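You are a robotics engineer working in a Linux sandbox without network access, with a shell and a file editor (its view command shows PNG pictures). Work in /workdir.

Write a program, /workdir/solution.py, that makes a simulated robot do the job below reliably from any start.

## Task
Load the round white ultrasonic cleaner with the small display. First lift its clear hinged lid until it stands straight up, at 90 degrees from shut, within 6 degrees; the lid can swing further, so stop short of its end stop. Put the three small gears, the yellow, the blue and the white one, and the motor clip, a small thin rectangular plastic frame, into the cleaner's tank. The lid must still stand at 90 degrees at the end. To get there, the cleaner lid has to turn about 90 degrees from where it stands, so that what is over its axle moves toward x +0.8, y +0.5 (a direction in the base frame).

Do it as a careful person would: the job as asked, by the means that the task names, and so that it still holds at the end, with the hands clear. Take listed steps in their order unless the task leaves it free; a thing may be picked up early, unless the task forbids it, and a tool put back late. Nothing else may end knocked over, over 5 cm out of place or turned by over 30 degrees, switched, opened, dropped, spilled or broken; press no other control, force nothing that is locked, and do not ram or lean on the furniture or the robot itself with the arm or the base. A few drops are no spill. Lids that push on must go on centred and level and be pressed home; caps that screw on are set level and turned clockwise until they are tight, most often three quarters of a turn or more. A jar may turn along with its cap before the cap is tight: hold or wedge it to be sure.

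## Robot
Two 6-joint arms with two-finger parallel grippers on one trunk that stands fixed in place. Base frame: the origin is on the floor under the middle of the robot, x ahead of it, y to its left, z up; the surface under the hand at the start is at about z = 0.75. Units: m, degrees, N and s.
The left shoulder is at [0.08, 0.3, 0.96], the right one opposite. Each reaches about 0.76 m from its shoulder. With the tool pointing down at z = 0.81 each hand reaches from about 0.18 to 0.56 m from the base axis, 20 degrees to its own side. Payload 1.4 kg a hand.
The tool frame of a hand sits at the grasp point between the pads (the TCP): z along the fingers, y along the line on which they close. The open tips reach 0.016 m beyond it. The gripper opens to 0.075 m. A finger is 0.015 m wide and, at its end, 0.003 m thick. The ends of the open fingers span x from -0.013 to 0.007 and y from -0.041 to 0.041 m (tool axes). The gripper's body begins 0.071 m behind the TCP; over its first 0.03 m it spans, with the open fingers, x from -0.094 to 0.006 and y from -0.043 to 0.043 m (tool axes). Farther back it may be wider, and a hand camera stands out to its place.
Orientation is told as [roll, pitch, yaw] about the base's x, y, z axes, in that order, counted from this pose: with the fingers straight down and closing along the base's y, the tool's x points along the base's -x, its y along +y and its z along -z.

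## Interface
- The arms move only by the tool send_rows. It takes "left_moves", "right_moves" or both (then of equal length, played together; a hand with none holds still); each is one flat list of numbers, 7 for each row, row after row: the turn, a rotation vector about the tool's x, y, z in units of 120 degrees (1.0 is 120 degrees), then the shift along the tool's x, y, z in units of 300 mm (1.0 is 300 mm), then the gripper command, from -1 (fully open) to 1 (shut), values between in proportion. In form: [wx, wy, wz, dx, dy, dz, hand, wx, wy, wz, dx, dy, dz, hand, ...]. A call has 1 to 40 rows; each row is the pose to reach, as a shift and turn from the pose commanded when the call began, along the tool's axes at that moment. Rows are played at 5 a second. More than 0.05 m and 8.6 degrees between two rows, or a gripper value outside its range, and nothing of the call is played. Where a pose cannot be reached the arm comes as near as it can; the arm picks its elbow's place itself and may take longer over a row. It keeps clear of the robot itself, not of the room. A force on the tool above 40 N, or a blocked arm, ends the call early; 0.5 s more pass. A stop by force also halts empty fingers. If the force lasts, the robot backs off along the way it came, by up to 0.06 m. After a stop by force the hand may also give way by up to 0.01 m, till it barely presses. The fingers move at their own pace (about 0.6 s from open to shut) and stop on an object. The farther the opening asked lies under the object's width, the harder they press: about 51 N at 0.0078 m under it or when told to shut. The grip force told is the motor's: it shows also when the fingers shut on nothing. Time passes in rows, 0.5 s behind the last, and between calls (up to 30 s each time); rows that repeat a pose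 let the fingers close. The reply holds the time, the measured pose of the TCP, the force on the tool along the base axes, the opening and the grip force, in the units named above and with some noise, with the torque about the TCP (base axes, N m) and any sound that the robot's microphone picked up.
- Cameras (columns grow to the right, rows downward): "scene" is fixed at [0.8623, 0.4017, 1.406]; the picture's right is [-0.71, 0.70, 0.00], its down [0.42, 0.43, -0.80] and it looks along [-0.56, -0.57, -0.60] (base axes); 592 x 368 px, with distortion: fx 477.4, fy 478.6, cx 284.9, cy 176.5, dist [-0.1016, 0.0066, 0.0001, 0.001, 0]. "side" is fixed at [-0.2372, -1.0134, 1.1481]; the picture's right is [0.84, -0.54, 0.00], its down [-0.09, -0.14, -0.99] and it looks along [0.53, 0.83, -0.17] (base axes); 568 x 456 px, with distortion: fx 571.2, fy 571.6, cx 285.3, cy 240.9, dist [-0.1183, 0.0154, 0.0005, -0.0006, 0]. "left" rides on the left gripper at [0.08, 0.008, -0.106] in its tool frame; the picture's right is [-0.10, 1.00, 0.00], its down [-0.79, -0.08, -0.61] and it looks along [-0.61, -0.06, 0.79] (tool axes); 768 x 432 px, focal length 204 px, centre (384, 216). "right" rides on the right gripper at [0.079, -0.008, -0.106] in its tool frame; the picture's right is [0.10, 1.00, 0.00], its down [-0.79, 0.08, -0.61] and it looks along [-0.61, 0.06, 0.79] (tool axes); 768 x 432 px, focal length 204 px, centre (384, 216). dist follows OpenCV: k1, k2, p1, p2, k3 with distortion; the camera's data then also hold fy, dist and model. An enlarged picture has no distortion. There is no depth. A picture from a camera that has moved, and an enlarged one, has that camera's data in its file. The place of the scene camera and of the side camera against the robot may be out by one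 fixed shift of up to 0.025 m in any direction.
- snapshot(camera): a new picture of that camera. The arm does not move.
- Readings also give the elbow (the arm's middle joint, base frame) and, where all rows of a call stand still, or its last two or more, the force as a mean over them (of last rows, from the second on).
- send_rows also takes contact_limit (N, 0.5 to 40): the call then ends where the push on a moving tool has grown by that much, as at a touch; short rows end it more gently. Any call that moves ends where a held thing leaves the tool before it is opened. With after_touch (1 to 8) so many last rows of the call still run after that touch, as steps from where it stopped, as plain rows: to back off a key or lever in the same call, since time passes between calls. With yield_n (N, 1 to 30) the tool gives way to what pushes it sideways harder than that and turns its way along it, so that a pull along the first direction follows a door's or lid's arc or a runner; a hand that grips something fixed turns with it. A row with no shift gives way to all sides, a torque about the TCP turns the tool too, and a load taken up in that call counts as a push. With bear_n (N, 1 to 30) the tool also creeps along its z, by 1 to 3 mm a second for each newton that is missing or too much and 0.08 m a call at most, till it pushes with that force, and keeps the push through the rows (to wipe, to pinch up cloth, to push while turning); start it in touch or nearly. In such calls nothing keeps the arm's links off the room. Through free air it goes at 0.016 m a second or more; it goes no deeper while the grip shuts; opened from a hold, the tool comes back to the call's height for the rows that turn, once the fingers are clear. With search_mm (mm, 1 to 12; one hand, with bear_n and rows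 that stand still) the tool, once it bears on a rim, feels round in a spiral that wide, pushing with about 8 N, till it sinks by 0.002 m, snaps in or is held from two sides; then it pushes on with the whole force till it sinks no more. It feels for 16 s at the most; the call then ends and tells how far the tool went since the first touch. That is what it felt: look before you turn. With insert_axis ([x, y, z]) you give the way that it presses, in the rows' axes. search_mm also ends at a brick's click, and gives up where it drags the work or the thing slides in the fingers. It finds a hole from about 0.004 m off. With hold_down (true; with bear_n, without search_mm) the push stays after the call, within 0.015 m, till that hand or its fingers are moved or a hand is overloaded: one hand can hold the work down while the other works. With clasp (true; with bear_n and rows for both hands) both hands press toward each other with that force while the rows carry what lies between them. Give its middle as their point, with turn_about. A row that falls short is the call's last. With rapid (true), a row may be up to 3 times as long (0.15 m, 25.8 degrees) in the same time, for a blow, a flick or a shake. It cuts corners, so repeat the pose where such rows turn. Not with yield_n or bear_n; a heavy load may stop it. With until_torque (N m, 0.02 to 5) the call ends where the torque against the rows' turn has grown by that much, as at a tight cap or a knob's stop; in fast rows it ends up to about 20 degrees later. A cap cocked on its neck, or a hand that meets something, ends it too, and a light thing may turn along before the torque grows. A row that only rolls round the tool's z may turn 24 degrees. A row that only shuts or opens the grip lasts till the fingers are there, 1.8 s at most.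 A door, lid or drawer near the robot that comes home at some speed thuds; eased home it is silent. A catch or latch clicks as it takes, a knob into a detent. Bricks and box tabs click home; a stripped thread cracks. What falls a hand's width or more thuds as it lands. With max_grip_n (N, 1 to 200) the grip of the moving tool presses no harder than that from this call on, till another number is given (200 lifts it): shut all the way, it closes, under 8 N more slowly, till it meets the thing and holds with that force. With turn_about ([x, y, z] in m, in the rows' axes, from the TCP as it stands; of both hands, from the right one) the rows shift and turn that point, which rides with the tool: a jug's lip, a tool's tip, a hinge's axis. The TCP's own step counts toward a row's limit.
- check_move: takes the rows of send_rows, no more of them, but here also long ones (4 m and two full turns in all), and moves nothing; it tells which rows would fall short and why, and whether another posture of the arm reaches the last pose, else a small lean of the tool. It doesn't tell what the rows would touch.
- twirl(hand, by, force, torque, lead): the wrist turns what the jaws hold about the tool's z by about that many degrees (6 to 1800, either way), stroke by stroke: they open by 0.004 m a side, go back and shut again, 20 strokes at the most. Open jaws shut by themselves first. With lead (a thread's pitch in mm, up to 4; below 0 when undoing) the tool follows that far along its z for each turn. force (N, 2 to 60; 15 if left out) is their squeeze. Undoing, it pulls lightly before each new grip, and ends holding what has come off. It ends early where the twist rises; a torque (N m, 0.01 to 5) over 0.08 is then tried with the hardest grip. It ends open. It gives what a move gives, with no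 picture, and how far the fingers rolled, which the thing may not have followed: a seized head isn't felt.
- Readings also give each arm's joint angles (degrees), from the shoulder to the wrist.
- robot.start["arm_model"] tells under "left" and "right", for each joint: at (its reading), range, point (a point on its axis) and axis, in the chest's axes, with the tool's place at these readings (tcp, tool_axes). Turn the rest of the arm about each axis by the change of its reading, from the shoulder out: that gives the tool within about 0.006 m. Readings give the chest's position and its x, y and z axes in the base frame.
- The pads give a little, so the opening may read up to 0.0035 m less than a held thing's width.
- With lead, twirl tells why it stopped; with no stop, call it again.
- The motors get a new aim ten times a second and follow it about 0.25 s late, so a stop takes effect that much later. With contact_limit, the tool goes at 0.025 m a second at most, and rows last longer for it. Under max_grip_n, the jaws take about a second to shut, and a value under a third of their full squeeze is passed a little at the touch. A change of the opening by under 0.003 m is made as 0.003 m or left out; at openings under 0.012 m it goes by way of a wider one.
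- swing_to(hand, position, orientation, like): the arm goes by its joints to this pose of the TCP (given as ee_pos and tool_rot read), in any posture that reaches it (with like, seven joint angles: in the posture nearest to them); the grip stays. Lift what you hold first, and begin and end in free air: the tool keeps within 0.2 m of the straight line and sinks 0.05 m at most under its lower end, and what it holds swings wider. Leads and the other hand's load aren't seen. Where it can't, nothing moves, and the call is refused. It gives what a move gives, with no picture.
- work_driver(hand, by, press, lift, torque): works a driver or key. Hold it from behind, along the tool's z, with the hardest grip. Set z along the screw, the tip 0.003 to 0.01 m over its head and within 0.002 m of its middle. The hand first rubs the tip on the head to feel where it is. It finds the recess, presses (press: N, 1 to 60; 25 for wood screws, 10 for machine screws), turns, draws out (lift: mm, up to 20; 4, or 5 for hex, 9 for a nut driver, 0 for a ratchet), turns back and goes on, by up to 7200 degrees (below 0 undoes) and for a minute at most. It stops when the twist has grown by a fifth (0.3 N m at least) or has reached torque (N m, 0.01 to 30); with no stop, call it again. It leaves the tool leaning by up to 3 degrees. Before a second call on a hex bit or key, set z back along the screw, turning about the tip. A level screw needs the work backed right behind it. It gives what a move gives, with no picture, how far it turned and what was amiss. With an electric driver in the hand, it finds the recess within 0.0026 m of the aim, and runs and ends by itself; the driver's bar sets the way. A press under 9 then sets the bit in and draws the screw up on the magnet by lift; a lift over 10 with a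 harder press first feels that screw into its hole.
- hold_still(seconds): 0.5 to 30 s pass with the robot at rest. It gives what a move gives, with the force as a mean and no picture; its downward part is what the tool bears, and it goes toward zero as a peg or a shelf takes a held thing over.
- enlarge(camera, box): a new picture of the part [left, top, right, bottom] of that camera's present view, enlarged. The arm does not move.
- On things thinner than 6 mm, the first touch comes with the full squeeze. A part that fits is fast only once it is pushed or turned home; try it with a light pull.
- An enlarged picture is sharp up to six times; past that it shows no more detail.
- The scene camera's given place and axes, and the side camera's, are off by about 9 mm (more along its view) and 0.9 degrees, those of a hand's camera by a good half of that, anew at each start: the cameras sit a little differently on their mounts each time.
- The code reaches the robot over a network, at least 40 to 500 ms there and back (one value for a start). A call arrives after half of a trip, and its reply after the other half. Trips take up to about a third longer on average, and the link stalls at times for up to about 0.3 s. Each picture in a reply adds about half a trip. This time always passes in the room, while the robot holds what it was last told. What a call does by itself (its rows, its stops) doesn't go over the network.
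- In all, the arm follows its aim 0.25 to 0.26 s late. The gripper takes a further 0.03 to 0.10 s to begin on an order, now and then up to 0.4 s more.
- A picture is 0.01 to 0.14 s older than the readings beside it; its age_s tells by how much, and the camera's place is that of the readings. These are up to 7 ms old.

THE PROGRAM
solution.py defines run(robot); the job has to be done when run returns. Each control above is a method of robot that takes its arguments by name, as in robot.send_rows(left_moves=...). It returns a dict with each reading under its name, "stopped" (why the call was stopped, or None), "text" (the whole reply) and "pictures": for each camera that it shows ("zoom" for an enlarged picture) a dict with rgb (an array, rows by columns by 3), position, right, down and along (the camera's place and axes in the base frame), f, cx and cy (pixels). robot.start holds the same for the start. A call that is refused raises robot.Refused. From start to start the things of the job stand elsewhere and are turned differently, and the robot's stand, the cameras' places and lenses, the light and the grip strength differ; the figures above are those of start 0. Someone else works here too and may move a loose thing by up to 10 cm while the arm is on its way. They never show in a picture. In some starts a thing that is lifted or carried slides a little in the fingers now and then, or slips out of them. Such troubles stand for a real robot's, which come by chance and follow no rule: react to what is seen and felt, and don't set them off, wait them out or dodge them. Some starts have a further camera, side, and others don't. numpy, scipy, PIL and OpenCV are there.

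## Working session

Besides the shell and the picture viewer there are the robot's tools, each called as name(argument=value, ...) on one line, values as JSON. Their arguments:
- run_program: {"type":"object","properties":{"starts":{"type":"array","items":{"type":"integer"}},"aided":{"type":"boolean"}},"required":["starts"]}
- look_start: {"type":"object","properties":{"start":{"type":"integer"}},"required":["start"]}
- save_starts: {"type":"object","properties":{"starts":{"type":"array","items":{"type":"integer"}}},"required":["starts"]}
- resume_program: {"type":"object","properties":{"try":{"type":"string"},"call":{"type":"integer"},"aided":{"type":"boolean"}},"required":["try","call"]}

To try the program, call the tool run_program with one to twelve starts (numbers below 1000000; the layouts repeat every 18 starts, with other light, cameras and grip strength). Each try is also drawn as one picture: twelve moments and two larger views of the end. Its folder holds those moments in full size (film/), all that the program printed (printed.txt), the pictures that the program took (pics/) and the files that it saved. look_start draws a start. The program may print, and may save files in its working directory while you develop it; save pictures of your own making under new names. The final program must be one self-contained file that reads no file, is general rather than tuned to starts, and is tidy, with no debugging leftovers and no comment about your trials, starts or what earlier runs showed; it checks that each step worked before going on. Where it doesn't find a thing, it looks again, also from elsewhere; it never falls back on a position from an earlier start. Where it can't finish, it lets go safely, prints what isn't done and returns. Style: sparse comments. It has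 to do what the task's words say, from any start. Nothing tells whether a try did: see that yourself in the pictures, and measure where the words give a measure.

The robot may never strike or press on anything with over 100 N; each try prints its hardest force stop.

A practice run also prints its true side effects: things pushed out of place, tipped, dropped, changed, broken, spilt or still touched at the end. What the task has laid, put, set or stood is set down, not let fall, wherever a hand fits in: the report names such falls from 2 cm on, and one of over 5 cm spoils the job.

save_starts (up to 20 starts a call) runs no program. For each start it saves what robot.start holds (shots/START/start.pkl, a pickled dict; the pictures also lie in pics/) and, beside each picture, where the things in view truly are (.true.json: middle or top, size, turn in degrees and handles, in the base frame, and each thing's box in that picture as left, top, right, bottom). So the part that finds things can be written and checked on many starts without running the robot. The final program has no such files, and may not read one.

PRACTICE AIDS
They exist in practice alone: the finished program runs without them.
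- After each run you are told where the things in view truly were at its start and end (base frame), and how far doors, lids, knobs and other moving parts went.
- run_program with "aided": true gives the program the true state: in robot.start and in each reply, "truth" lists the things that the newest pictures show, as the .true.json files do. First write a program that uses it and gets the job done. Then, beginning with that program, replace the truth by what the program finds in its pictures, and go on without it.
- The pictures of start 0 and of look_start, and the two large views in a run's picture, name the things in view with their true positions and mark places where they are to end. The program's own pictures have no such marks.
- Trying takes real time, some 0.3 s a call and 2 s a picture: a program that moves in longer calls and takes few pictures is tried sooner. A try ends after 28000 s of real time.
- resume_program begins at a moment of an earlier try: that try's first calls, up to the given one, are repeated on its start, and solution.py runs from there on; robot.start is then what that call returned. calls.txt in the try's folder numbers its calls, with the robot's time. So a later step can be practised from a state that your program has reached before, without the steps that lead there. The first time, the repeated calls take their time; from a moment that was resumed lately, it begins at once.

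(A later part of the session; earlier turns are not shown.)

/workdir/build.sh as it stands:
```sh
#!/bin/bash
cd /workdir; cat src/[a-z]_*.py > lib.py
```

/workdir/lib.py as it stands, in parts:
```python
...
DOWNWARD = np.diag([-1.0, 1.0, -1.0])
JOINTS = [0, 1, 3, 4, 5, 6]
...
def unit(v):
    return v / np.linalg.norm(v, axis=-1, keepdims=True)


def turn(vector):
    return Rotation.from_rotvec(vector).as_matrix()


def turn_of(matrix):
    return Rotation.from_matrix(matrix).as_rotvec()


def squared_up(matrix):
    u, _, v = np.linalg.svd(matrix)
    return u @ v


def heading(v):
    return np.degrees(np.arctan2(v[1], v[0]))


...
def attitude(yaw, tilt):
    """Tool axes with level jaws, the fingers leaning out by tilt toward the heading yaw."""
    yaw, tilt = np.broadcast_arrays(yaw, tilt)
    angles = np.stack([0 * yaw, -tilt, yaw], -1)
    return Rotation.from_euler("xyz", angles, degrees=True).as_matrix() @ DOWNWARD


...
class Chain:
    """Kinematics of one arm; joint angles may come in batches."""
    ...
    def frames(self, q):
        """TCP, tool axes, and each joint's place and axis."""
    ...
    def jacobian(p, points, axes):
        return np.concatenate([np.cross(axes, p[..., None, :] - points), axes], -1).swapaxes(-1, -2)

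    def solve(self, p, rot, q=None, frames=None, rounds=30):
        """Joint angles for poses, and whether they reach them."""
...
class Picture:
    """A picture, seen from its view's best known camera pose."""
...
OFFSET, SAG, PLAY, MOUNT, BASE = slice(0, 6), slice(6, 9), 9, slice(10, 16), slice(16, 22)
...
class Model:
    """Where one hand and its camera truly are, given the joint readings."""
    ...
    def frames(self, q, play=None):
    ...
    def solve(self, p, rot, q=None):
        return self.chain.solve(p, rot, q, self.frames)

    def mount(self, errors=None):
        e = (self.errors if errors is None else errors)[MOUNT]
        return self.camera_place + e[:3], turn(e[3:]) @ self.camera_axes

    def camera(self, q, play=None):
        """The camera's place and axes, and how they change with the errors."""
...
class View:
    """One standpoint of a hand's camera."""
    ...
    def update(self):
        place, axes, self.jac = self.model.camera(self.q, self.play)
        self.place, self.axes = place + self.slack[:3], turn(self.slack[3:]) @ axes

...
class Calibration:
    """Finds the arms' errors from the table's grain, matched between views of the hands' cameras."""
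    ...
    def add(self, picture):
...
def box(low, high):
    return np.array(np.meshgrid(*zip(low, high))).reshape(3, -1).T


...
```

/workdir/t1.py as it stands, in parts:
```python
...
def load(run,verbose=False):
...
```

```bash
cd /workdir; cat > src/d_arm.py <<'E'


OPEN = 0.075
JOINT_LAG = np.radians([0.18, 0.62, 0.45, 0.22, 0.35, 0.2])
WIDE, SURVEY = (0, 0, 768, 432), (128, 0, 640, 288)


def camera_pose(data):
    return np.array(data["position"], float), squared_up(np.c_[data["right"], data["down"], data["along"]])


class Arm:
    """One arm: its moves, made in joint space with the joints' friction allowed for, and its camera."""

    def __init__(self, robot, side):
        self.robot, self.side, start = robot, side, robot.start
        self.chain = Chain(start["arm_model"][side], np.array(start["chest position"]), np.array(start["chest axes"]))
        self.model = Model(self.chain)
        place, axes = camera_pose(start["pictures"][side])
        self.model.camera_place = self.chain.tool.T @ (place - self.chain.tcp)
        self.model.camera_axes = self.chain.tool.T @ axes
        self.q = self.chain.home.copy()
        self.read(start)
        self.aim, self.asked = self.q.copy(), OPEN

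    def read(self, reply):
        self.reply = reply
        self.opening = reply[self.side + "_grip_width"]
        self.angles = np.radians(reply[self.side + "_joint angles"])[JOINTS]
        rot = Rotation.from_euler("xyz", reply[self.side + "_tool_rot"], degrees=True).as_matrix() @ DOWNWARD
        self.fuse(np.array(reply[self.side + "_ee_pos"]), rot, 1500)

    def fuse(self, p, rot, turn_weight):
        """Joint angles from their coarse readings and the finer reading of the pose."""
        q, weight = self.angles.copy(), np.r_[[1e4] * 3, [turn_weight] * 3, [1500] * 6]
        for _ in range(2):
            at, axes_now, points, axes = self.chain.frames(q)
            miss = np.r_[p - at, turn_of(rot @ axes_now.T), self.angles - q]
            jac = np.vstack([self.chain.jacobian(at, points, axes), np.eye(6)])
            q += np.linalg.lstsq(jac * weight[:, None], miss * weight, rcond=None)[0]
        self.model.play = np.clip(self.model.play + (q[0] - self.q[0]) / 0.004, -1, 1)
        self.q = q

    def pose(self):
        return self.model.frames(self.q)[:2]

    def send(self, aims, opening=None, **options):
        """Play one row for each set of joint angles. Gives the reason for a stop, if any."""
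        self.asked = self.asked if opening is None else opening
        grip = float(np.clip(1 - 2 * self.asked / OPEN, -1, 1))
        aims = np.clip(aims, self.chain.low - 0.03, self.chain.high + 0.03)
        for first in range(0, len(aims), 40):
            batch = aims[first:first + 40]
            p0, rot0, _, _ = self.chain.frames(self.aim)
            p, rot, _, _ = self.chain.frames(batch)
            rows = np.c_[np.degrees(turn_of(rot0.T @ rot)) / 120, (p - p0) @ rot0 / 0.3, np.full(len(p), grip)]
            self.read(self.robot.send_rows(**{self.side + "_moves": rows.ravel().tolist()}, **options))
            self.aim = batch[-1]
            if self.reply["stopped"]:
                self.aim = self.q.copy()
                return self.reply["stopped"]
        return None

    def follow(self, path, speed=0.03, opening=None, **options):
        """Go through the joint angles of path, easing in and out, at most speed metres a row."""
        path = np.vstack([self.q, path])
        fine = np.vstack([path[:1]] + [np.linspace(a, b, 13)[1:] for a, b in zip(path, path[1:])])
        p, rot, _, _ = self.chain.frames(fine)
        turned = np.linalg.norm(turn_of(rot[1:] @ rot[:-1].swapaxes(1, 2)), axis=1)
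        cost = np.max([np.linalg.norm(np.diff(p, axis=0), axis=1) / speed, turned / min(0.115, 9 * speed),
                       np.abs(np.diff(fine, axis=0)).max(1) / 0.13], 0)
        clock = np.r_[0, np.cumsum(cost + 1e-9)]
        count = int(np.ceil(clock[-1])) + 2
        pace = np.minimum(np.minimum(np.arange(1, count + 1), np.arange(count, 0, -1)) / 3, 1)
        while pace.sum() < clock[-1]:
            pace = np.insert(pace, len(pace) // 2, 1)
        ticks = np.cumsum(pace) / pace.sum() * clock[-1]
        wanted = np.stack([np.interp(ticks, clock, column) for column in fine.T], 1)
        lead, aims = np.clip((self.aim - self.q) / JOINT_LAG, -1, 1), []
        for before, now in zip(np.vstack([self.q, wanted]), wanted):
            lead = np.clip(lead + (now - before) / 0.002, -1, 1)
            aims.append(now + lead * JOINT_LAG)
        return self.send(np.array(aims + aims[-1:]), opening, **options)

    def settle(self, p, rot, within=0.0007, tries=5):
        """Creep to a pose, leading each joint by its friction. Gives the distance that is left."""
        for _ in range(tries):
            if np.linalg.norm(self.pose()[0] - p) < within:
                break
            error = self.model.solve(p, rot, self.q)[0] - self.q
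            at, _, points, axes = self.model.frames(self.q)
            matters = np.abs(error) * np.linalg.norm(np.cross(axes, at - points), axis=1) > 0.3 * within
            way = np.sign(error)
            lead = way * np.clip(way * (self.aim - self.q), 0.8 * JOINT_LAG, 3 * JOINT_LAG)
            aim = np.where(matters, self.q + 0.9 * error + lead, self.aim)
            if self.send(np.linspace(self.aim, aim, 4)[[1, 2, 3, 3]]):
                break
        return np.linalg.norm(self.pose()[0] - p)

    def straight(self, p, rot, start=None):
        """Joint angles along the straight way to a pose."""
        start = self.q if start is None else start
        p0, rot0, _, _ = self.model.frames(start)
        swing = turn_of(rot @ rot0.T)
        n = int(max(np.linalg.norm(p - p0) / 0.01, np.linalg.norm(swing) / 0.08)) + 1
        share = np.arange(1, n + 1)[:, None] / n
        return self.model.solve(p0 + share * (p - p0), turn(share * swing) @ rot0, start)[0]

    def set_jaws(self, opening, rows=3, **options):
        return self.send(np.tile(self.aim, (rows, 1)), opening, **options)

    def look(self, window=WIDE, view=None):
        """A picture of a window of the camera's field; one taken from an earlier view's place shares that view."""
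        if window == WIDE:
            data = self.robot.snapshot(camera=self.side)["pictures"][self.side]
        else:
            data = self.robot.enlarge(camera=self.side, box=[float(v) for v in window])["pictures"]["zoom"]
        if view is None:
            place, axes = camera_pose(data)
            rot = axes @ self.model.camera_axes.T
            self.fuse(place - rot @ self.model.camera_place, rot, 3000)
            view = View(self.model, self.q, self.opening)
        return Picture(data, view)

    def look_at(self, point, radius, view=None):
        """An enlarged picture of a ball around a point."""
        place, axes, _ = self.model.camera(self.q)
        local = (point - place) @ axes
        centre = np.array([384, 216]) + 204 * local[:2] / max(local[2], 0.02)
        half = np.clip(204 * radius * np.linalg.norm(local) / max(local[2], 0.02) ** 2, 36, 200) * np.array([16 / 9, 1])
        centre = np.clip(centre, half, [768, 432] - half)
        return self.look((*(centre - half), *(centre + half)), view)
E
cat > dev.py <<'E'


import pickle, types, time
def freeze(p):
    v=p.view
    return dict(jpg=cv2.imencode('.png',p.rgb)[1],k=p.k,place=v.place,axes=v.axes,q=v.q,opening=v.opening,mount=v.model.mount(),links=v.links,nominal=(v.model.camera_place,v.model.camera_axes))
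def thaw(d):
    p=Picture.__new__(Picture);p.rgb=cv2.imdecode(d['jpg'],1);p.k=d['k']
    m=types.SimpleNamespace(mount=lambda:d['mount'],camera_place=d['nominal'][0],camera_axes=d['nominal'][1])
    p.view=View.__new__(View);p.view.__dict__.update(place=d['place'],axes=d['axes'],q=d['q'],opening=d['opening'],model=m,links=d['links']);return p
E
cat > ex3.py <<'E'
SP=[(.33,-.30,.93,0,0),(.30,-.17,.95,20,0),(.35,-.03,.94,10,5),(.40,-.08,.92,80,0),(.50,.03,.95,35,28),(.64,-.06,.93,20,42),(.63,-.24,.93,0,36),(.48,-.16,.93,10,12),(.40,-.24,.90,-50,0)]
def run(robot):
    a=Arm(robot,'right');cal=Calibration([a.model]);S=[];truth={}
    def note(r):
        for t in r.get('truth',[]):
            if t['name'] in('spur gear','motor clip','cleaner lid','ultrasonic cleaner'): truth[t['name'],t.get('size',[0])[0]]=t
    note(robot.start)
    p=a.look(SURVEY);cal.add(p);S.append(p)
    for x,y,z,yaw,tilt in SP:
        q,ok=a.model.solve([x,y,z],attitude(yaw,tilt),a.q)
        st=a.follow([q],0.04);note(a.reply)
        p=a.look(SURVEY);cal.add(p);S.append(p)
        if not ok or st: print('NOK',x,y,st)
    lid=truth['cleaner lid',0];c=np.array(lid['centre']);C=[];H=[]
    b=np.array([.06,-.3,0])
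    for back,z,dy,tilt in((.08,.92,0,8),(.0,.94,15,22)):
        u=unit((c-b)*[1,1,0]);p=c-back*u;p[2]=z
        for extra in(0,10,20,30):
            q,ok=a.model.solve(p,attitude(heading(u)+dy,tilt+extra),a.q)
            if ok:break
        a.follow([q]);w=a.look();cal.add(w);C.append((w,a.look_at(c-[0,0,.03],.1,w.view)))
    for key,t in truth.items():
        if key[0] not in('spur gear','motor clip'):continue
        p=np.array(t['centre']);u=unit((p-b)*[1,1,0])
        for tilt in range(0,60,5):
            q,ok=a.model.solve(p+[0,0,.125],attitude(heading(u),tilt),a.q)
            if ok and a.model.solve(p+[0,0,.01],attitude(heading(u),tilt),a.q)[1]:break
        if tilt>35: q=a.model.solve(p+[0,0,.16]-.03*u,attitude(heading(u),tilt),a.q)[0]
        a.follow([q]);e1=a.model.frames(q)[0]-a.pose()[0];left=a.settle(*a.model.frames(q)[:2])
        w=a.look(SURVEY);cal.add(w);H.append((t,w,a.look_at(p,.035,w.view)))
        print(key,tilt,np.round(e1*1000,1),round(left*1000,1),w.view.links)
    e=a.model.errors;np.set_printoptions(precision=1,suppress=True);print([p.view.links for p in S],np.degrees(e[:10]),e[MOUNT][:3]*1000)
    pickle.dump(dict(S=[freeze(p) for p in S],C=[[freeze(p) for p in g] for g in C],H=[(t,freeze(w),freeze(z)) for t,w,z in H],truth=truth,errors=e),open('log.pkl','wb'))
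E
./build.sh; cat lib.py dev.py ex3.py > solution.py
cat > mock.py <<'E'
"""Kinematic stand-in for the robot, to catch plain errors before a real run."""
import pickle,runpy,numpy as np,sys,json,glob,cv2
from lib import *
class Mock:
    class Refused(Exception):pass
    def __init__(s,n):
        s.start=pickle.load(open(f'shots/{n}/start.pkl','rb'))
        s.start['truth']=[t for f in glob.glob(f'shots/{n}/pics/*.true.json') for t in json.load(open(f))['things']]
        s.ch={h:Chain(s.start['arm_model'][h],np.array(s.start['chest position']),np.eye(3)) for h in('left','right')}
        s.q={h:s.ch[h].home.copy() for h in s.ch};s.w={h:.075 for h in s.ch};s.t=0
        s.m={}
        for h,c in s.ch.items():
            p,A=camera_pose(s.start['pictures'][h]);s.m[h]=(c.tool.T@(p-c.tcp),c.tool.T@A)
    def state(s):
        r=dict(stopped=None,text='',clock=s.t,truth=s.start['truth'])
        for h,c in s.ch.items():
            p,R,_,_=c.frames(s.q[h]);a=np.zeros(7);a[JOINTS]=np.degrees(s.q[h])
            r.update({h+'_ee_pos':p.round(4),h+'_tool_rot':Rotation.from_matrix(R@DOWNWARD).as_euler('xyz',degrees=True).round(1),h+'_joint angles':a.round(1),h+'_grip_width':s.w[h],h+'_ft_force':[0,0,0],h+'_grip_force':0})
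        return r
    def send_rows(s,**k):
        for h,c in s.ch.items():
            if h+'_moves' not in k:continue
            rows=np.reshape(k[h+'_moves'],(-1,7));assert 1<=len(rows)<=40
            p0,R0,_,_=c.frames(s.q[h]);pl,Rl=p0,R0
            for r in rows:
                p=p0+R0@r[3:6]*.3;R=R0@turn(np.radians(r[:3]*120))
                assert np.linalg.norm(p-pl)<.05 and np.degrees(np.linalg.norm(turn_of(R@Rl.T)))<8.6,'row too long'
                pl,Rl=p,R;lo,hi=c.low,c.high;c.low,c.high=lo-.04,hi+.04;s.q[h],ok=c.solve(p,R,s.q[h]);c.low,c.high=lo,hi;s.t+=.2
                if not ok:print('mock: unreachable')
            s.w[h]=(1-r[6])/2*.075
        return s.state()
    def enlarge(s,camera,box):
        p,R,_,_=s.ch[camera].frames(s.q[camera]);c=p+R@s.m[camera][0];A=R@s.m[camera][1];z=432/(box[3]-box[1])
        d=dict(position=c,right=A[:,0],down=A[:,1],along=A[:,2],f=203.6*z,cx=(384-box[0])*z,cy=(216-box[1])*z,rgb=np.zeros((432,768,3),np.uint8))
        return dict(pictures={'zoom':d,camera:d})
    def snapshot(s,camera): return s.enlarge(camera,(0,0,768,432))
if __name__=='__main__':
    for n in sys.argv[1:]: runpy.run_path('solution.py')['run'](Mock(int(n)))
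E
python3 mock.py 0 12 14; rm -f log.pkl
```

```text
('spur gear', 0.018) 0 [3.5 2.9 5.7] 5.3 0
('spur gear', 0.015) 5 [-0.2  2.4  2.9] 2.8 0
('spur gear', 0.016) 20 [-1.5  2.2  3.3] 6.1 0
('motor clip', 0.032) 0 [ 1.1  0.8 -1.1] 0.9 0
[0, 0, 0, 0, 0, 0, 0, 0, 0, 0] [0. 0. 0. 0. 0. 0. 0. 0. 0. 0.] [0. 0. 0.]
('spur gear', 0.018) 25 [-1.6  2.5  3. ] 8.0 0
('spur gear', 0.015) 10 [ 1.9  0.2 -3.5] 1.8 0
('spur gear', 0.016) 55 [ 0.2  3.1 -4.8] 3.4 0
('motor clip', 0.032) 0 [ 2.5  0.6 -2.8] 1.4 0
[0, 0, 0, 0, 0, 0, 0, 0, 0, 0] [0. 0. 0. 0. 0. 0. 0. 0. 0. 0.] [0. 0. 0.]
('spur gear', 0.018) 5 [ 0.7 -0.5  2.7] 5.6 0
('spur gear', 0.015) 50 [ 1.2 -0.4 -4.7] 2.4 0
('spur gear', 0.016) 25 [-1.   2.2  2.9] 4.2 0
('motor clip', 0.032) 50 [-0.4  3.3 -4.8] 3.0 0
[0, 0, 0, 0, 0, 0, 0, 0, 0, 0] [0. 0. 0. 0. 0. 0. 0. 0. 0. 0.] [0. 0. 0.]
```

```bash
cd /workdir; ls; wc -l src/*.py *.py; cat src/a_geom.py
```

```text
an1.py
an2.py
an3.py
an4.py
an5.py
an6.py
base.py
build.sh
cal005.pkl
dev.py
ex1.py
ex2.py
ex3.py
lib.py
mock.py
mont.py
pics
runs
shots
solution.py
src
start0
summ.py
t1.py
t2.py
t3.py
t4.py
t5.py
t6.py
v
   144 src/a_geom.py
   205 src/b_calib.py
    20 src/c_hand.py
   132 src/d_arm.py
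    17 an1.py
    82 an2.py
    13 an3.py
    20 an4.py
    37 an5.py
    10 an6.py
    73 base.py
    10 dev.py
    11 ex1.py
    30 ex2.py
    33 ex3.py
   501 lib.py
    38 mock.py
    14 mont.py
   544 solution.py
    11 summ.py
    25 t1.py
     3 t2.py
    20 t3.py
    23 t4.py
    13 t5.py
     6 t6.py
  2035 total
"""Open the ultrasonic cleaner's lid to 90 degrees and set three gears and the motor clip into its tank."""
import cv2
import numpy as np
from scipy import ndimage
from scipy.spatial import cKDTree
from scipy.spatial.transform import Rotation

TABLE = 0.75
UP = np.array([0.0, 0.0, 1.0])
DOWNWARD = np.diag([-1.0, 1.0, -1.0])
JOINTS = [0, 1, 3, 4, 5, 6]


class Trouble(Exception):
    """A step that could not be done."""


def unit(v):
    return v / np.linalg.norm(v, axis=-1, keepdims=True)


def turn(vector):
    return Rotation.from_rotvec(vector).as_matrix()


def turn_of(matrix):
    return Rotation.from_matrix(matrix).as_rotvec()


def squared_up(matrix):
    u, _, v = np.linalg.svd(matrix)
    return u @ v


def heading(v):
    return np.degrees(np.arctan2(v[1], v[0]))


def along(degrees):
    a = np.radians(degrees)
    return np.stack([np.cos(a), np.sin(a), 0 * a], -1)


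def attitude(yaw, tilt):
    """Tool axes with level jaws, the fingers leaning out by tilt toward the heading yaw."""
    yaw, tilt = np.broadcast_arrays(yaw, tilt)
    angles = np.stack([0 * yaw, -tilt, yaw], -1)
    return Rotation.from_euler("xyz", angles, degrees=True).as_matrix() @ DOWNWARD


def skew(v):
    return np.cross(np.eye(3), np.asarray(v)[..., None, :])


def warp_points(h, xy):
    out = xy @ h[:, :2].T + h[:, 2]
    return out[..., :2] / out[..., 2:]


class Chain:
    """Kinematics of one arm; joint angles may come in batches."""

    def __init__(self, model, chest, axes):
        self.home = np.radians(model["at"])[JOINTS]
        self.low, self.high = np.radians(model["range"])[JOINTS].T
        self.points = chest + np.array(model["point"])[JOINTS] @ axes
        self.axes = unit(np.array(model["axis"])[JOINTS] @ axes)
        self.tcp = chest + np.array(model["tcp"]) @ axes
        self.tool = squared_up((np.array(model["tool_axes"]) @ axes).T)
        upper, fore = self.points[2] - self.points[1], self.points[3] - self.points[2]
        straight = self.home[2] - np.arccos(unit(upper) @ unit(fore))
        self.low, self.high = self.low + np.radians(2.5), self.high - np.radians(2.5)
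        self.low[2] = straight + np.radians(6)
        self.skews = skew(self.axes)

    def frames(self, q):
        """TCP, tool axes, and each joint's place and axis."""
        d = np.asarray(q) - self.home
        rot, shift = np.eye(3), np.zeros(d.shape[:-1] + (3,))
        points, axes = [], []
        for j, k in enumerate(self.skews):
            points.append(rot @ self.points[j] + shift)
            axes.append(rot @ self.axes[j] + 0 * shift)
            a = d[..., j, None, None]
            rot = rot @ (np.eye(3) + np.sin(a) * k + (1 - np.cos(a)) * (k @ k))
            shift = points[-1] - rot @ self.points[j]
        return rot @ self.tcp + shift, rot @ self.tool, np.stack(points, -2), np.stack(axes, -2)

    @staticmethod
    def jacobian(p, points, axes):
        return np.concatenate([np.cross(axes, p[..., None, :] - points), axes], -1).swapaxes(-1, -2)

    def solve(self, p, rot, q=None, frames=None, rounds=30):
        """Joint angles for poses, and whether they reach them."""
        p, rot = np.asarray(p, float), np.asarray(rot)
        shape = np.broadcast_shapes(p.shape[:-1], rot.shape[:-2])
        p = np.broadcast_to(p, shape + (3,)).reshape(-1, 3)
        rot = np.broadcast_to(rot, shape + (3, 3)).reshape(-1, 3, 3)
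        q = np.broadcast_to(self.home if q is None else q, shape + (6,)).reshape(-1, 6).copy()
        scale = np.array([1, 1, 1, 0.15, 0.15, 0.15])
        for _ in range(rounds):
            at, axes_now, points, axes = (frames or self.frames)(q)
            miss = np.hstack([p - at, turn_of(rot @ axes_now.swapaxes(1, 2))]) * scale
            reached = np.abs(miss).max(1) < 1e-4
            if reached.all():
                break
            jac = self.jacobian(at, points, axes) * scale[:, None]
            jt = jac.swapaxes(1, 2)
            step = np.linalg.solve(jt @ jac + 2e-5 * np.eye(6), jt @ miss[..., None])[..., 0]
            step /= np.maximum(1, np.abs(step).max(1, keepdims=True) / 0.4)
            q = np.clip(q + step, self.low, self.high)
        return q.reshape(shape + (6,)), reached.reshape(shape)


class Picture:
    """A picture, seen from its view's best known camera pose."""

    def __init__(self, data, view):
        self.rgb, self.view = np.ascontiguousarray(data["rgb"]), view
        self.k = np.array([[data["f"], 0, data["cx"] - 0.5], [0, data.get("fy", data["f"]), data["cy"] - 0.5], [0, 0, 1]])

    def project(self, points):
        local = (points - self.view.place) @ self.view.axes
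        depth = np.maximum(local[..., 2:], 1e-4)
        return local[..., :2] / depth * np.diag(self.k)[:2] + self.k[:2, 2]

    def inside(self, uv, border=1):
        h, w = self.rgb.shape[:2]
        return (uv[..., 0] > border) & (uv[..., 0] < w - 1 - border) & (uv[..., 1] > border) & (uv[..., 1] < h - 1 - border)

    def rays(self, uv):
        return np.concatenate([(uv - self.k[:2, 2]) / np.diag(self.k)[:2], np.ones(uv.shape[:-1] + (1,))], -1)

    def sample(self, image, points):
        """Values of an image of this picture at a two-dimensional array of points."""
        uv = np.clip(self.project(points), -9, 9999).astype(np.float32)
        return cv2.remap(image, uv[..., 0], uv[..., 1], cv2.INTER_LINEAR)


def plane_grid(centre, half, step, z):
    n = int(round(half / step))
    offsets = np.arange(-n, n + 1) * step
    x, y = np.meshgrid(centre[0] + offsets, centre[1] + offsets, indexing="ij")
    return np.stack([x, y, np.full_like(x, z)], -1)
```

```bash
cd /workdir; cat src/b_calib.py src/c_hand.py
```

```text
# Errors of one arm: joint offsets, sag of three joints, play of the first, camera mount, place of the base.
OFFSET, SAG, PLAY, MOUNT, BASE = slice(0, 6), slice(6, 9), 9, slice(10, 16), slice(16, 22)
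ERROR_SIZE = np.r_[[0.03] * 6, [0.06] * 3, 0.003, [0.005] * 3, [0.01] * 3, 0.006, 0.006, 0.005, 0.01, 0.01, 0.005]
VIEW_SLACK = np.array([0.0004] * 3 + [0.0015] * 3)


class Model:
    """Where one hand and its camera truly are, given the joint readings."""

    def __init__(self, chain):
        self.chain = chain
        self.errors = np.zeros(len(ERROR_SIZE))
        self.play = 0.0
        self.tips_seen = []

    def levers(self, q):
        _, _, points, axes = self.chain.frames(q)
        return np.cross(axes[..., 1:4, :], points[..., 5:, :] - points[..., 1:4, :])[..., 2]

    def frames(self, q, play=None):
        e = self.errors
        bent = q + e[OFFSET]
        bent[..., 1:4] += e[SAG] * self.levers(q)
        bent[..., 0] += e[PLAY] * (self.play if play is None else play)
        p, rot, points, axes = self.chain.frames(bent)
        lean, foot = turn(e[BASE][3:]), self.chain.points[0]
        shift = foot + e[BASE][:3] - lean @ foot
        return p @ lean.T + shift, lean @ rot, points @ lean.T + shift, axes @ lean.T

    def solve(self, p, rot, q=None):
        return self.chain.solve(p, rot, q, self.frames)

    def mount(self, errors=None):
        e = (self.errors if errors is None else errors)[MOUNT]
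        return self.camera_place + e[:3], turn(e[3:]) @ self.camera_axes

    def camera(self, q, play=None):
        """The camera's place and axes, and how they change with the errors."""
        p, rot, points, axes = self.frames(q, play)
        place, mounted = self.mount()
        place = p + rot @ place
        jac = np.zeros((6, len(ERROR_SIZE)))
        jac[:, OFFSET] = self.chain.jacobian(place, points, axes)
        jac[:, SAG] = jac[:, 1:4] * self.levers(q)
        jac[:, PLAY] = jac[:, 0] * (self.play if play is None else play)
        jac[:, MOUNT] = np.kron(np.eye(2), rot)
        jac[:, BASE] = np.eye(6)
        jac[:3, BASE][:, 3:] = -skew(place - self.chain.points[0])
        return place, rot @ mounted, jac

    def tip_misses(self, errors):
        """How far the fingertips are seen from where the mount puts them, in standard errors."""
        place, axes = self.mount(errors)
        local = (np.array([tip for tip, _ in self.tips_seen]) - place) @ axes
        return (local[:, :2] / local[:, 2:] - [ray[:2] for _, ray in self.tips_seen]).ravel() / 0.0008


class View:
    """One standpoint of a hand's camera."""

    def __init__(self, model, q, opening):
        self.model, self.q, self.play, self.opening = model, q, model.play, opening
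        self.slack = np.zeros(6)
        self.links = 0
        self.update()

    def update(self):
        place, axes, self.jac = self.model.camera(self.q, self.play)
        self.place, self.axes = place + self.slack[:3], turn(self.slack[3:]) @ axes

    def on_plane(self, rays, z=TABLE):
        d = rays @ self.axes.T
        return self.place + d * (z - self.place[2]) / np.minimum(d[..., 2:], -1e-3)


def chroma(rgb):
    v = np.log(rgb.astype(np.float32) + 6)
    return np.stack([v[..., 0] - v[..., 1], v[..., 1] - v[..., 2]], -1)


def hand_mask(picture, grow=0.003):
    """Where the hand hides the view."""
    place, axes = picture.view.model.mount()
    mask = np.zeros(picture.rgb.shape[:2], np.uint8)
    for part in hand_parts(picture.view.opening):
        local = ((part[:, None] + grow * np.vstack([np.eye(3), -np.eye(3)])).reshape(-1, 3) - place) @ axes
        uv = local[:, :2] / local[:, 2:] * picture.k[0, 0] + picture.k[:2, 2]
        cv2.fillConvexPoly(mask, cv2.convexHull(np.round(uv).astype(np.int32)), 1)
    return mask


def wood_mask(picture):
    smooth = cv2.GaussianBlur(picture.rgb, (0, 0), 1.2)
    c = chroma(smooth)
    wood = (c[..., 0] > 0.03) & (c[..., 0] < 0.55) & (c[..., 1] > 0.17) & (smooth[..., 0] > 30)
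    return wood & (hand_mask(picture) == 0)


class Calibration:
    """Finds the arms' errors from the table's grain, matched between views of the hands' cameras."""

    def __init__(self, models):
        self.models, self.views, self.links = models, [], []
        self.sift = cv2.SIFT_create(2500, contrastThreshold=0.01, edgeThreshold=15)

    def find_features(self, picture):
        view, step = picture.view, 0.0007
        height = view.place[2] - TABLE
        ahead = view.axes[:, 2] * [1, 1, 0]
        grid = plane_grid(view.place + 0.6 * height * ahead, min(0.28, 0.06 + 1.1 * height), step, TABLE)
        usable = picture.sample(wood_mask(picture).astype(np.float32), grid) > 0.9
        distance = np.linalg.norm(grid - view.place, axis=-1)
        depth = (grid - view.place) @ view.axes[:, 2]
        usable &= depth * distance / (height * picture.k[0, 0]) < 0.0025
        grey = np.log(picture.sample(picture.rgb.sum(2, dtype=np.float32), grid) + 15)
        weight = usable.astype(np.float32)
        grey -= cv2.GaussianBlur(grey * weight, (0, 0), 8) / (cv2.GaussianBlur(weight, (0, 0), 8) + 1e-6)
        grey = np.clip(128 + 500 * grey * weight, 0, 255).astype(np.uint8)
        found = self.sift.detect(grey, cv2.erode(usable.astype(np.uint8), np.ones((9, 9))))
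        upright = [cv2.KeyPoint(*k.pt, k.size, 0, k.response, k.octave) for k in {k.pt: k for k in found}.values()]
        view.rays, view.looks, view.focal = np.zeros((0, 3)), None, picture.k[0, 0]
        if len(upright) > 20:
            upright, view.looks = self.sift.compute(grey, upright)
            spots = grid[0, 0] + np.array([[k.pt[1], k.pt[0], 0] for k in upright]) * step
            view.rays = picture.rays(picture.project(spots))

    def match(self, a, b, reach):
        pa, pb = a.on_plane(a.rays)[:, :2], b.on_plane(b.rays)[:, :2]
        unlike = (a.looks ** 2).sum(1)[:, None] + (b.looks ** 2).sum(1) - 2 * a.looks @ b.looks.T
        apart = np.hypot(pa[:, :1] - pb[:, 0], pa[:, 1:] - pb[:, 1])
        unlike[apart > max(reach, 0.02)] = 1e9
        best, rows = unlike.argmin(1), np.arange(len(pa))
        first = unlike[rows, best].copy()
        unlike[rows, best] = 1e9
        i = np.flatnonzero((first < 0.6 * unlike.min(1)) & (first < 1.2e5) & (apart[rows, best] < reach))
        if len(i) < 15:
            return
        _, agree = cv2.findHomography(pa[i], pb[best[i]], cv2.RANSAC, 0.001)
        i = i[agree.ravel() > 0] if agree is not None else []
        if len(i) >= 15:
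            i = np.random.default_rng(0).permutation(i)[:70]
            self.links.append((a, b, a.rays[i], b.rays[best[i]]))
            a.links, b.links = a.links + 1, b.links + 1

    def add(self, picture):
        view = picture.view
        self.find_features(picture)
        if view.looks is None:
            return
        tree = cKDTree(view.on_plane(view.rays))
        shared = [np.isfinite(tree.query(v.on_plane(v.rays), distance_upper_bound=0.01)[0]).sum() for v in self.views]
        settled = sum(v.model is view.model and v.links > 0 for v in self.views) >= 5
        for n in np.argsort(shared)[::-1][:7]:
            if shared[n] > 30:
                self.match(view, self.views[n], 0.012 if settled else 0.045)
        self.views.append(view)
        self.adjust()

    @staticmethod
    def transfer(a, b, rays_a, rays_b):
        """Pixel misses in view b of table points of view a, and their change with both poses."""
        spots = a.on_plane(rays_a)
        da, db = spots - a.place, spots - b.place
        local = db @ b.axes
        flat = local[:, :2] / local[:, 2:]
        lens = np.concatenate([np.broadcast_to(np.eye(2), (len(flat), 2, 2)), -flat[..., None]], 2)
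        lens = b.focal * lens / local[:, 2, None, None] @ b.axes.T
        slide = lens @ (np.eye(3) - (da / da[:, 2:])[..., None] * UP)
        jac = np.concatenate([slide, -slide @ skew(da), -lens, lens @ skew(db)], 2)
        return b.focal * (flat - rays_b[:, :2]), jac

    def adjust(self):
        n = len(ERROR_SIZE)
        sizes = np.r_[np.tile(ERROR_SIZE, len(self.models)), np.tile(VIEW_SLACK, len(self.views))]
        first = n * len(self.models)
        slot = {v: slice(6 * i, 6 * i + 6) for i, v in enumerate(self.views)}
        for soft in (8, 3, 1, 0.6, 0.5, 0.5):
            poses = np.zeros((6 * len(self.views), len(sizes)))
            poses[:, first:] = np.eye(len(poses))
            for v in self.views:
                poses[slot[v], n * self.models.index(v.model):][:, :n] = v.jac
            normal, pull = np.zeros((len(poses), len(poses))), np.zeros(len(poses))
            for a, b, rays_a, rays_b in self.links:
                miss, jac = self.transfer(a, b, rays_a, rays_b)
                weight = np.repeat(1.5 / (1 + (miss ** 2).sum(1) / soft ** 2) ** 2, 2)
                index, jac = np.r_[slot[a], slot[b]], jac.reshape(-1, 12)
                normal[np.ix_(index, index)] += jac.T * weight @ jac
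                pull[index] += jac.T @ (weight * miss.ravel())
            values = np.concatenate([m.errors for m in self.models] + [v.slack for v in self.views])
            normal = poses.T @ normal @ poses + np.diag(sizes ** -2.0)
            pull = poses.T @ pull + values / sizes ** 2
            for i, m in enumerate(self.models):
                if m.tips_seen:
                    miss = m.tip_misses(m.errors)
                    jac = np.array([m.tip_misses(m.errors + d) - miss for d in 1e-6 * np.eye(n)]) / 1e-6
                    normal[n * i:n * i + n, n * i:n * i + n] += jac @ jac.T
                    pull[n * i:n * i + n] += jac @ miss
            values -= np.linalg.solve(normal, pull)
            for i, m in enumerate(self.models):
                m.errors = values[n * i:n * i + n].copy()
            for v in self.views:
                v.slack = values[first:][slot[v]].copy()
                v.update()


# A finger's outline in the tool's x and z, with its thickness there.
FINGER = np.array([[0.007, 0.016, 0.003], [-0.005, 0.016, 0.003], [0.007, -0.012, 0.008], [-0.033, -0.012, 0.008],
                   [0.007, -0.033, 0.017], [-0.055, -0.033, 0.017], [0.007, -0.05, 0.025], [-0.097, -0.05, 0.025],
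                   [0.007, -0.068, 0.025], [-0.097, -0.068, 0.025]])


def box(low, high):
    return np.array(np.meshgrid(*zip(low, high))).reshape(3, -1).T


def hand_parts(opening):
    """Corners of the hand's convex pieces in the tool frame."""
    parts = []
    for side in (-1, 1):
        for k in range(0, len(FINGER) - 2, 2):
            x, z, thick = FINGER[k:k + 4].T
            parts.append(np.vstack([np.c_[x, side * (opening / 2 + t), z] for t in (0 * thick, thick)]))
    return parts + [box((-0.097, -0.043, -0.09), (0.007, 0.043, -0.062)), box((-0.073, -0.029, -0.15), (-0.015, 0.029, -0.09))]
```

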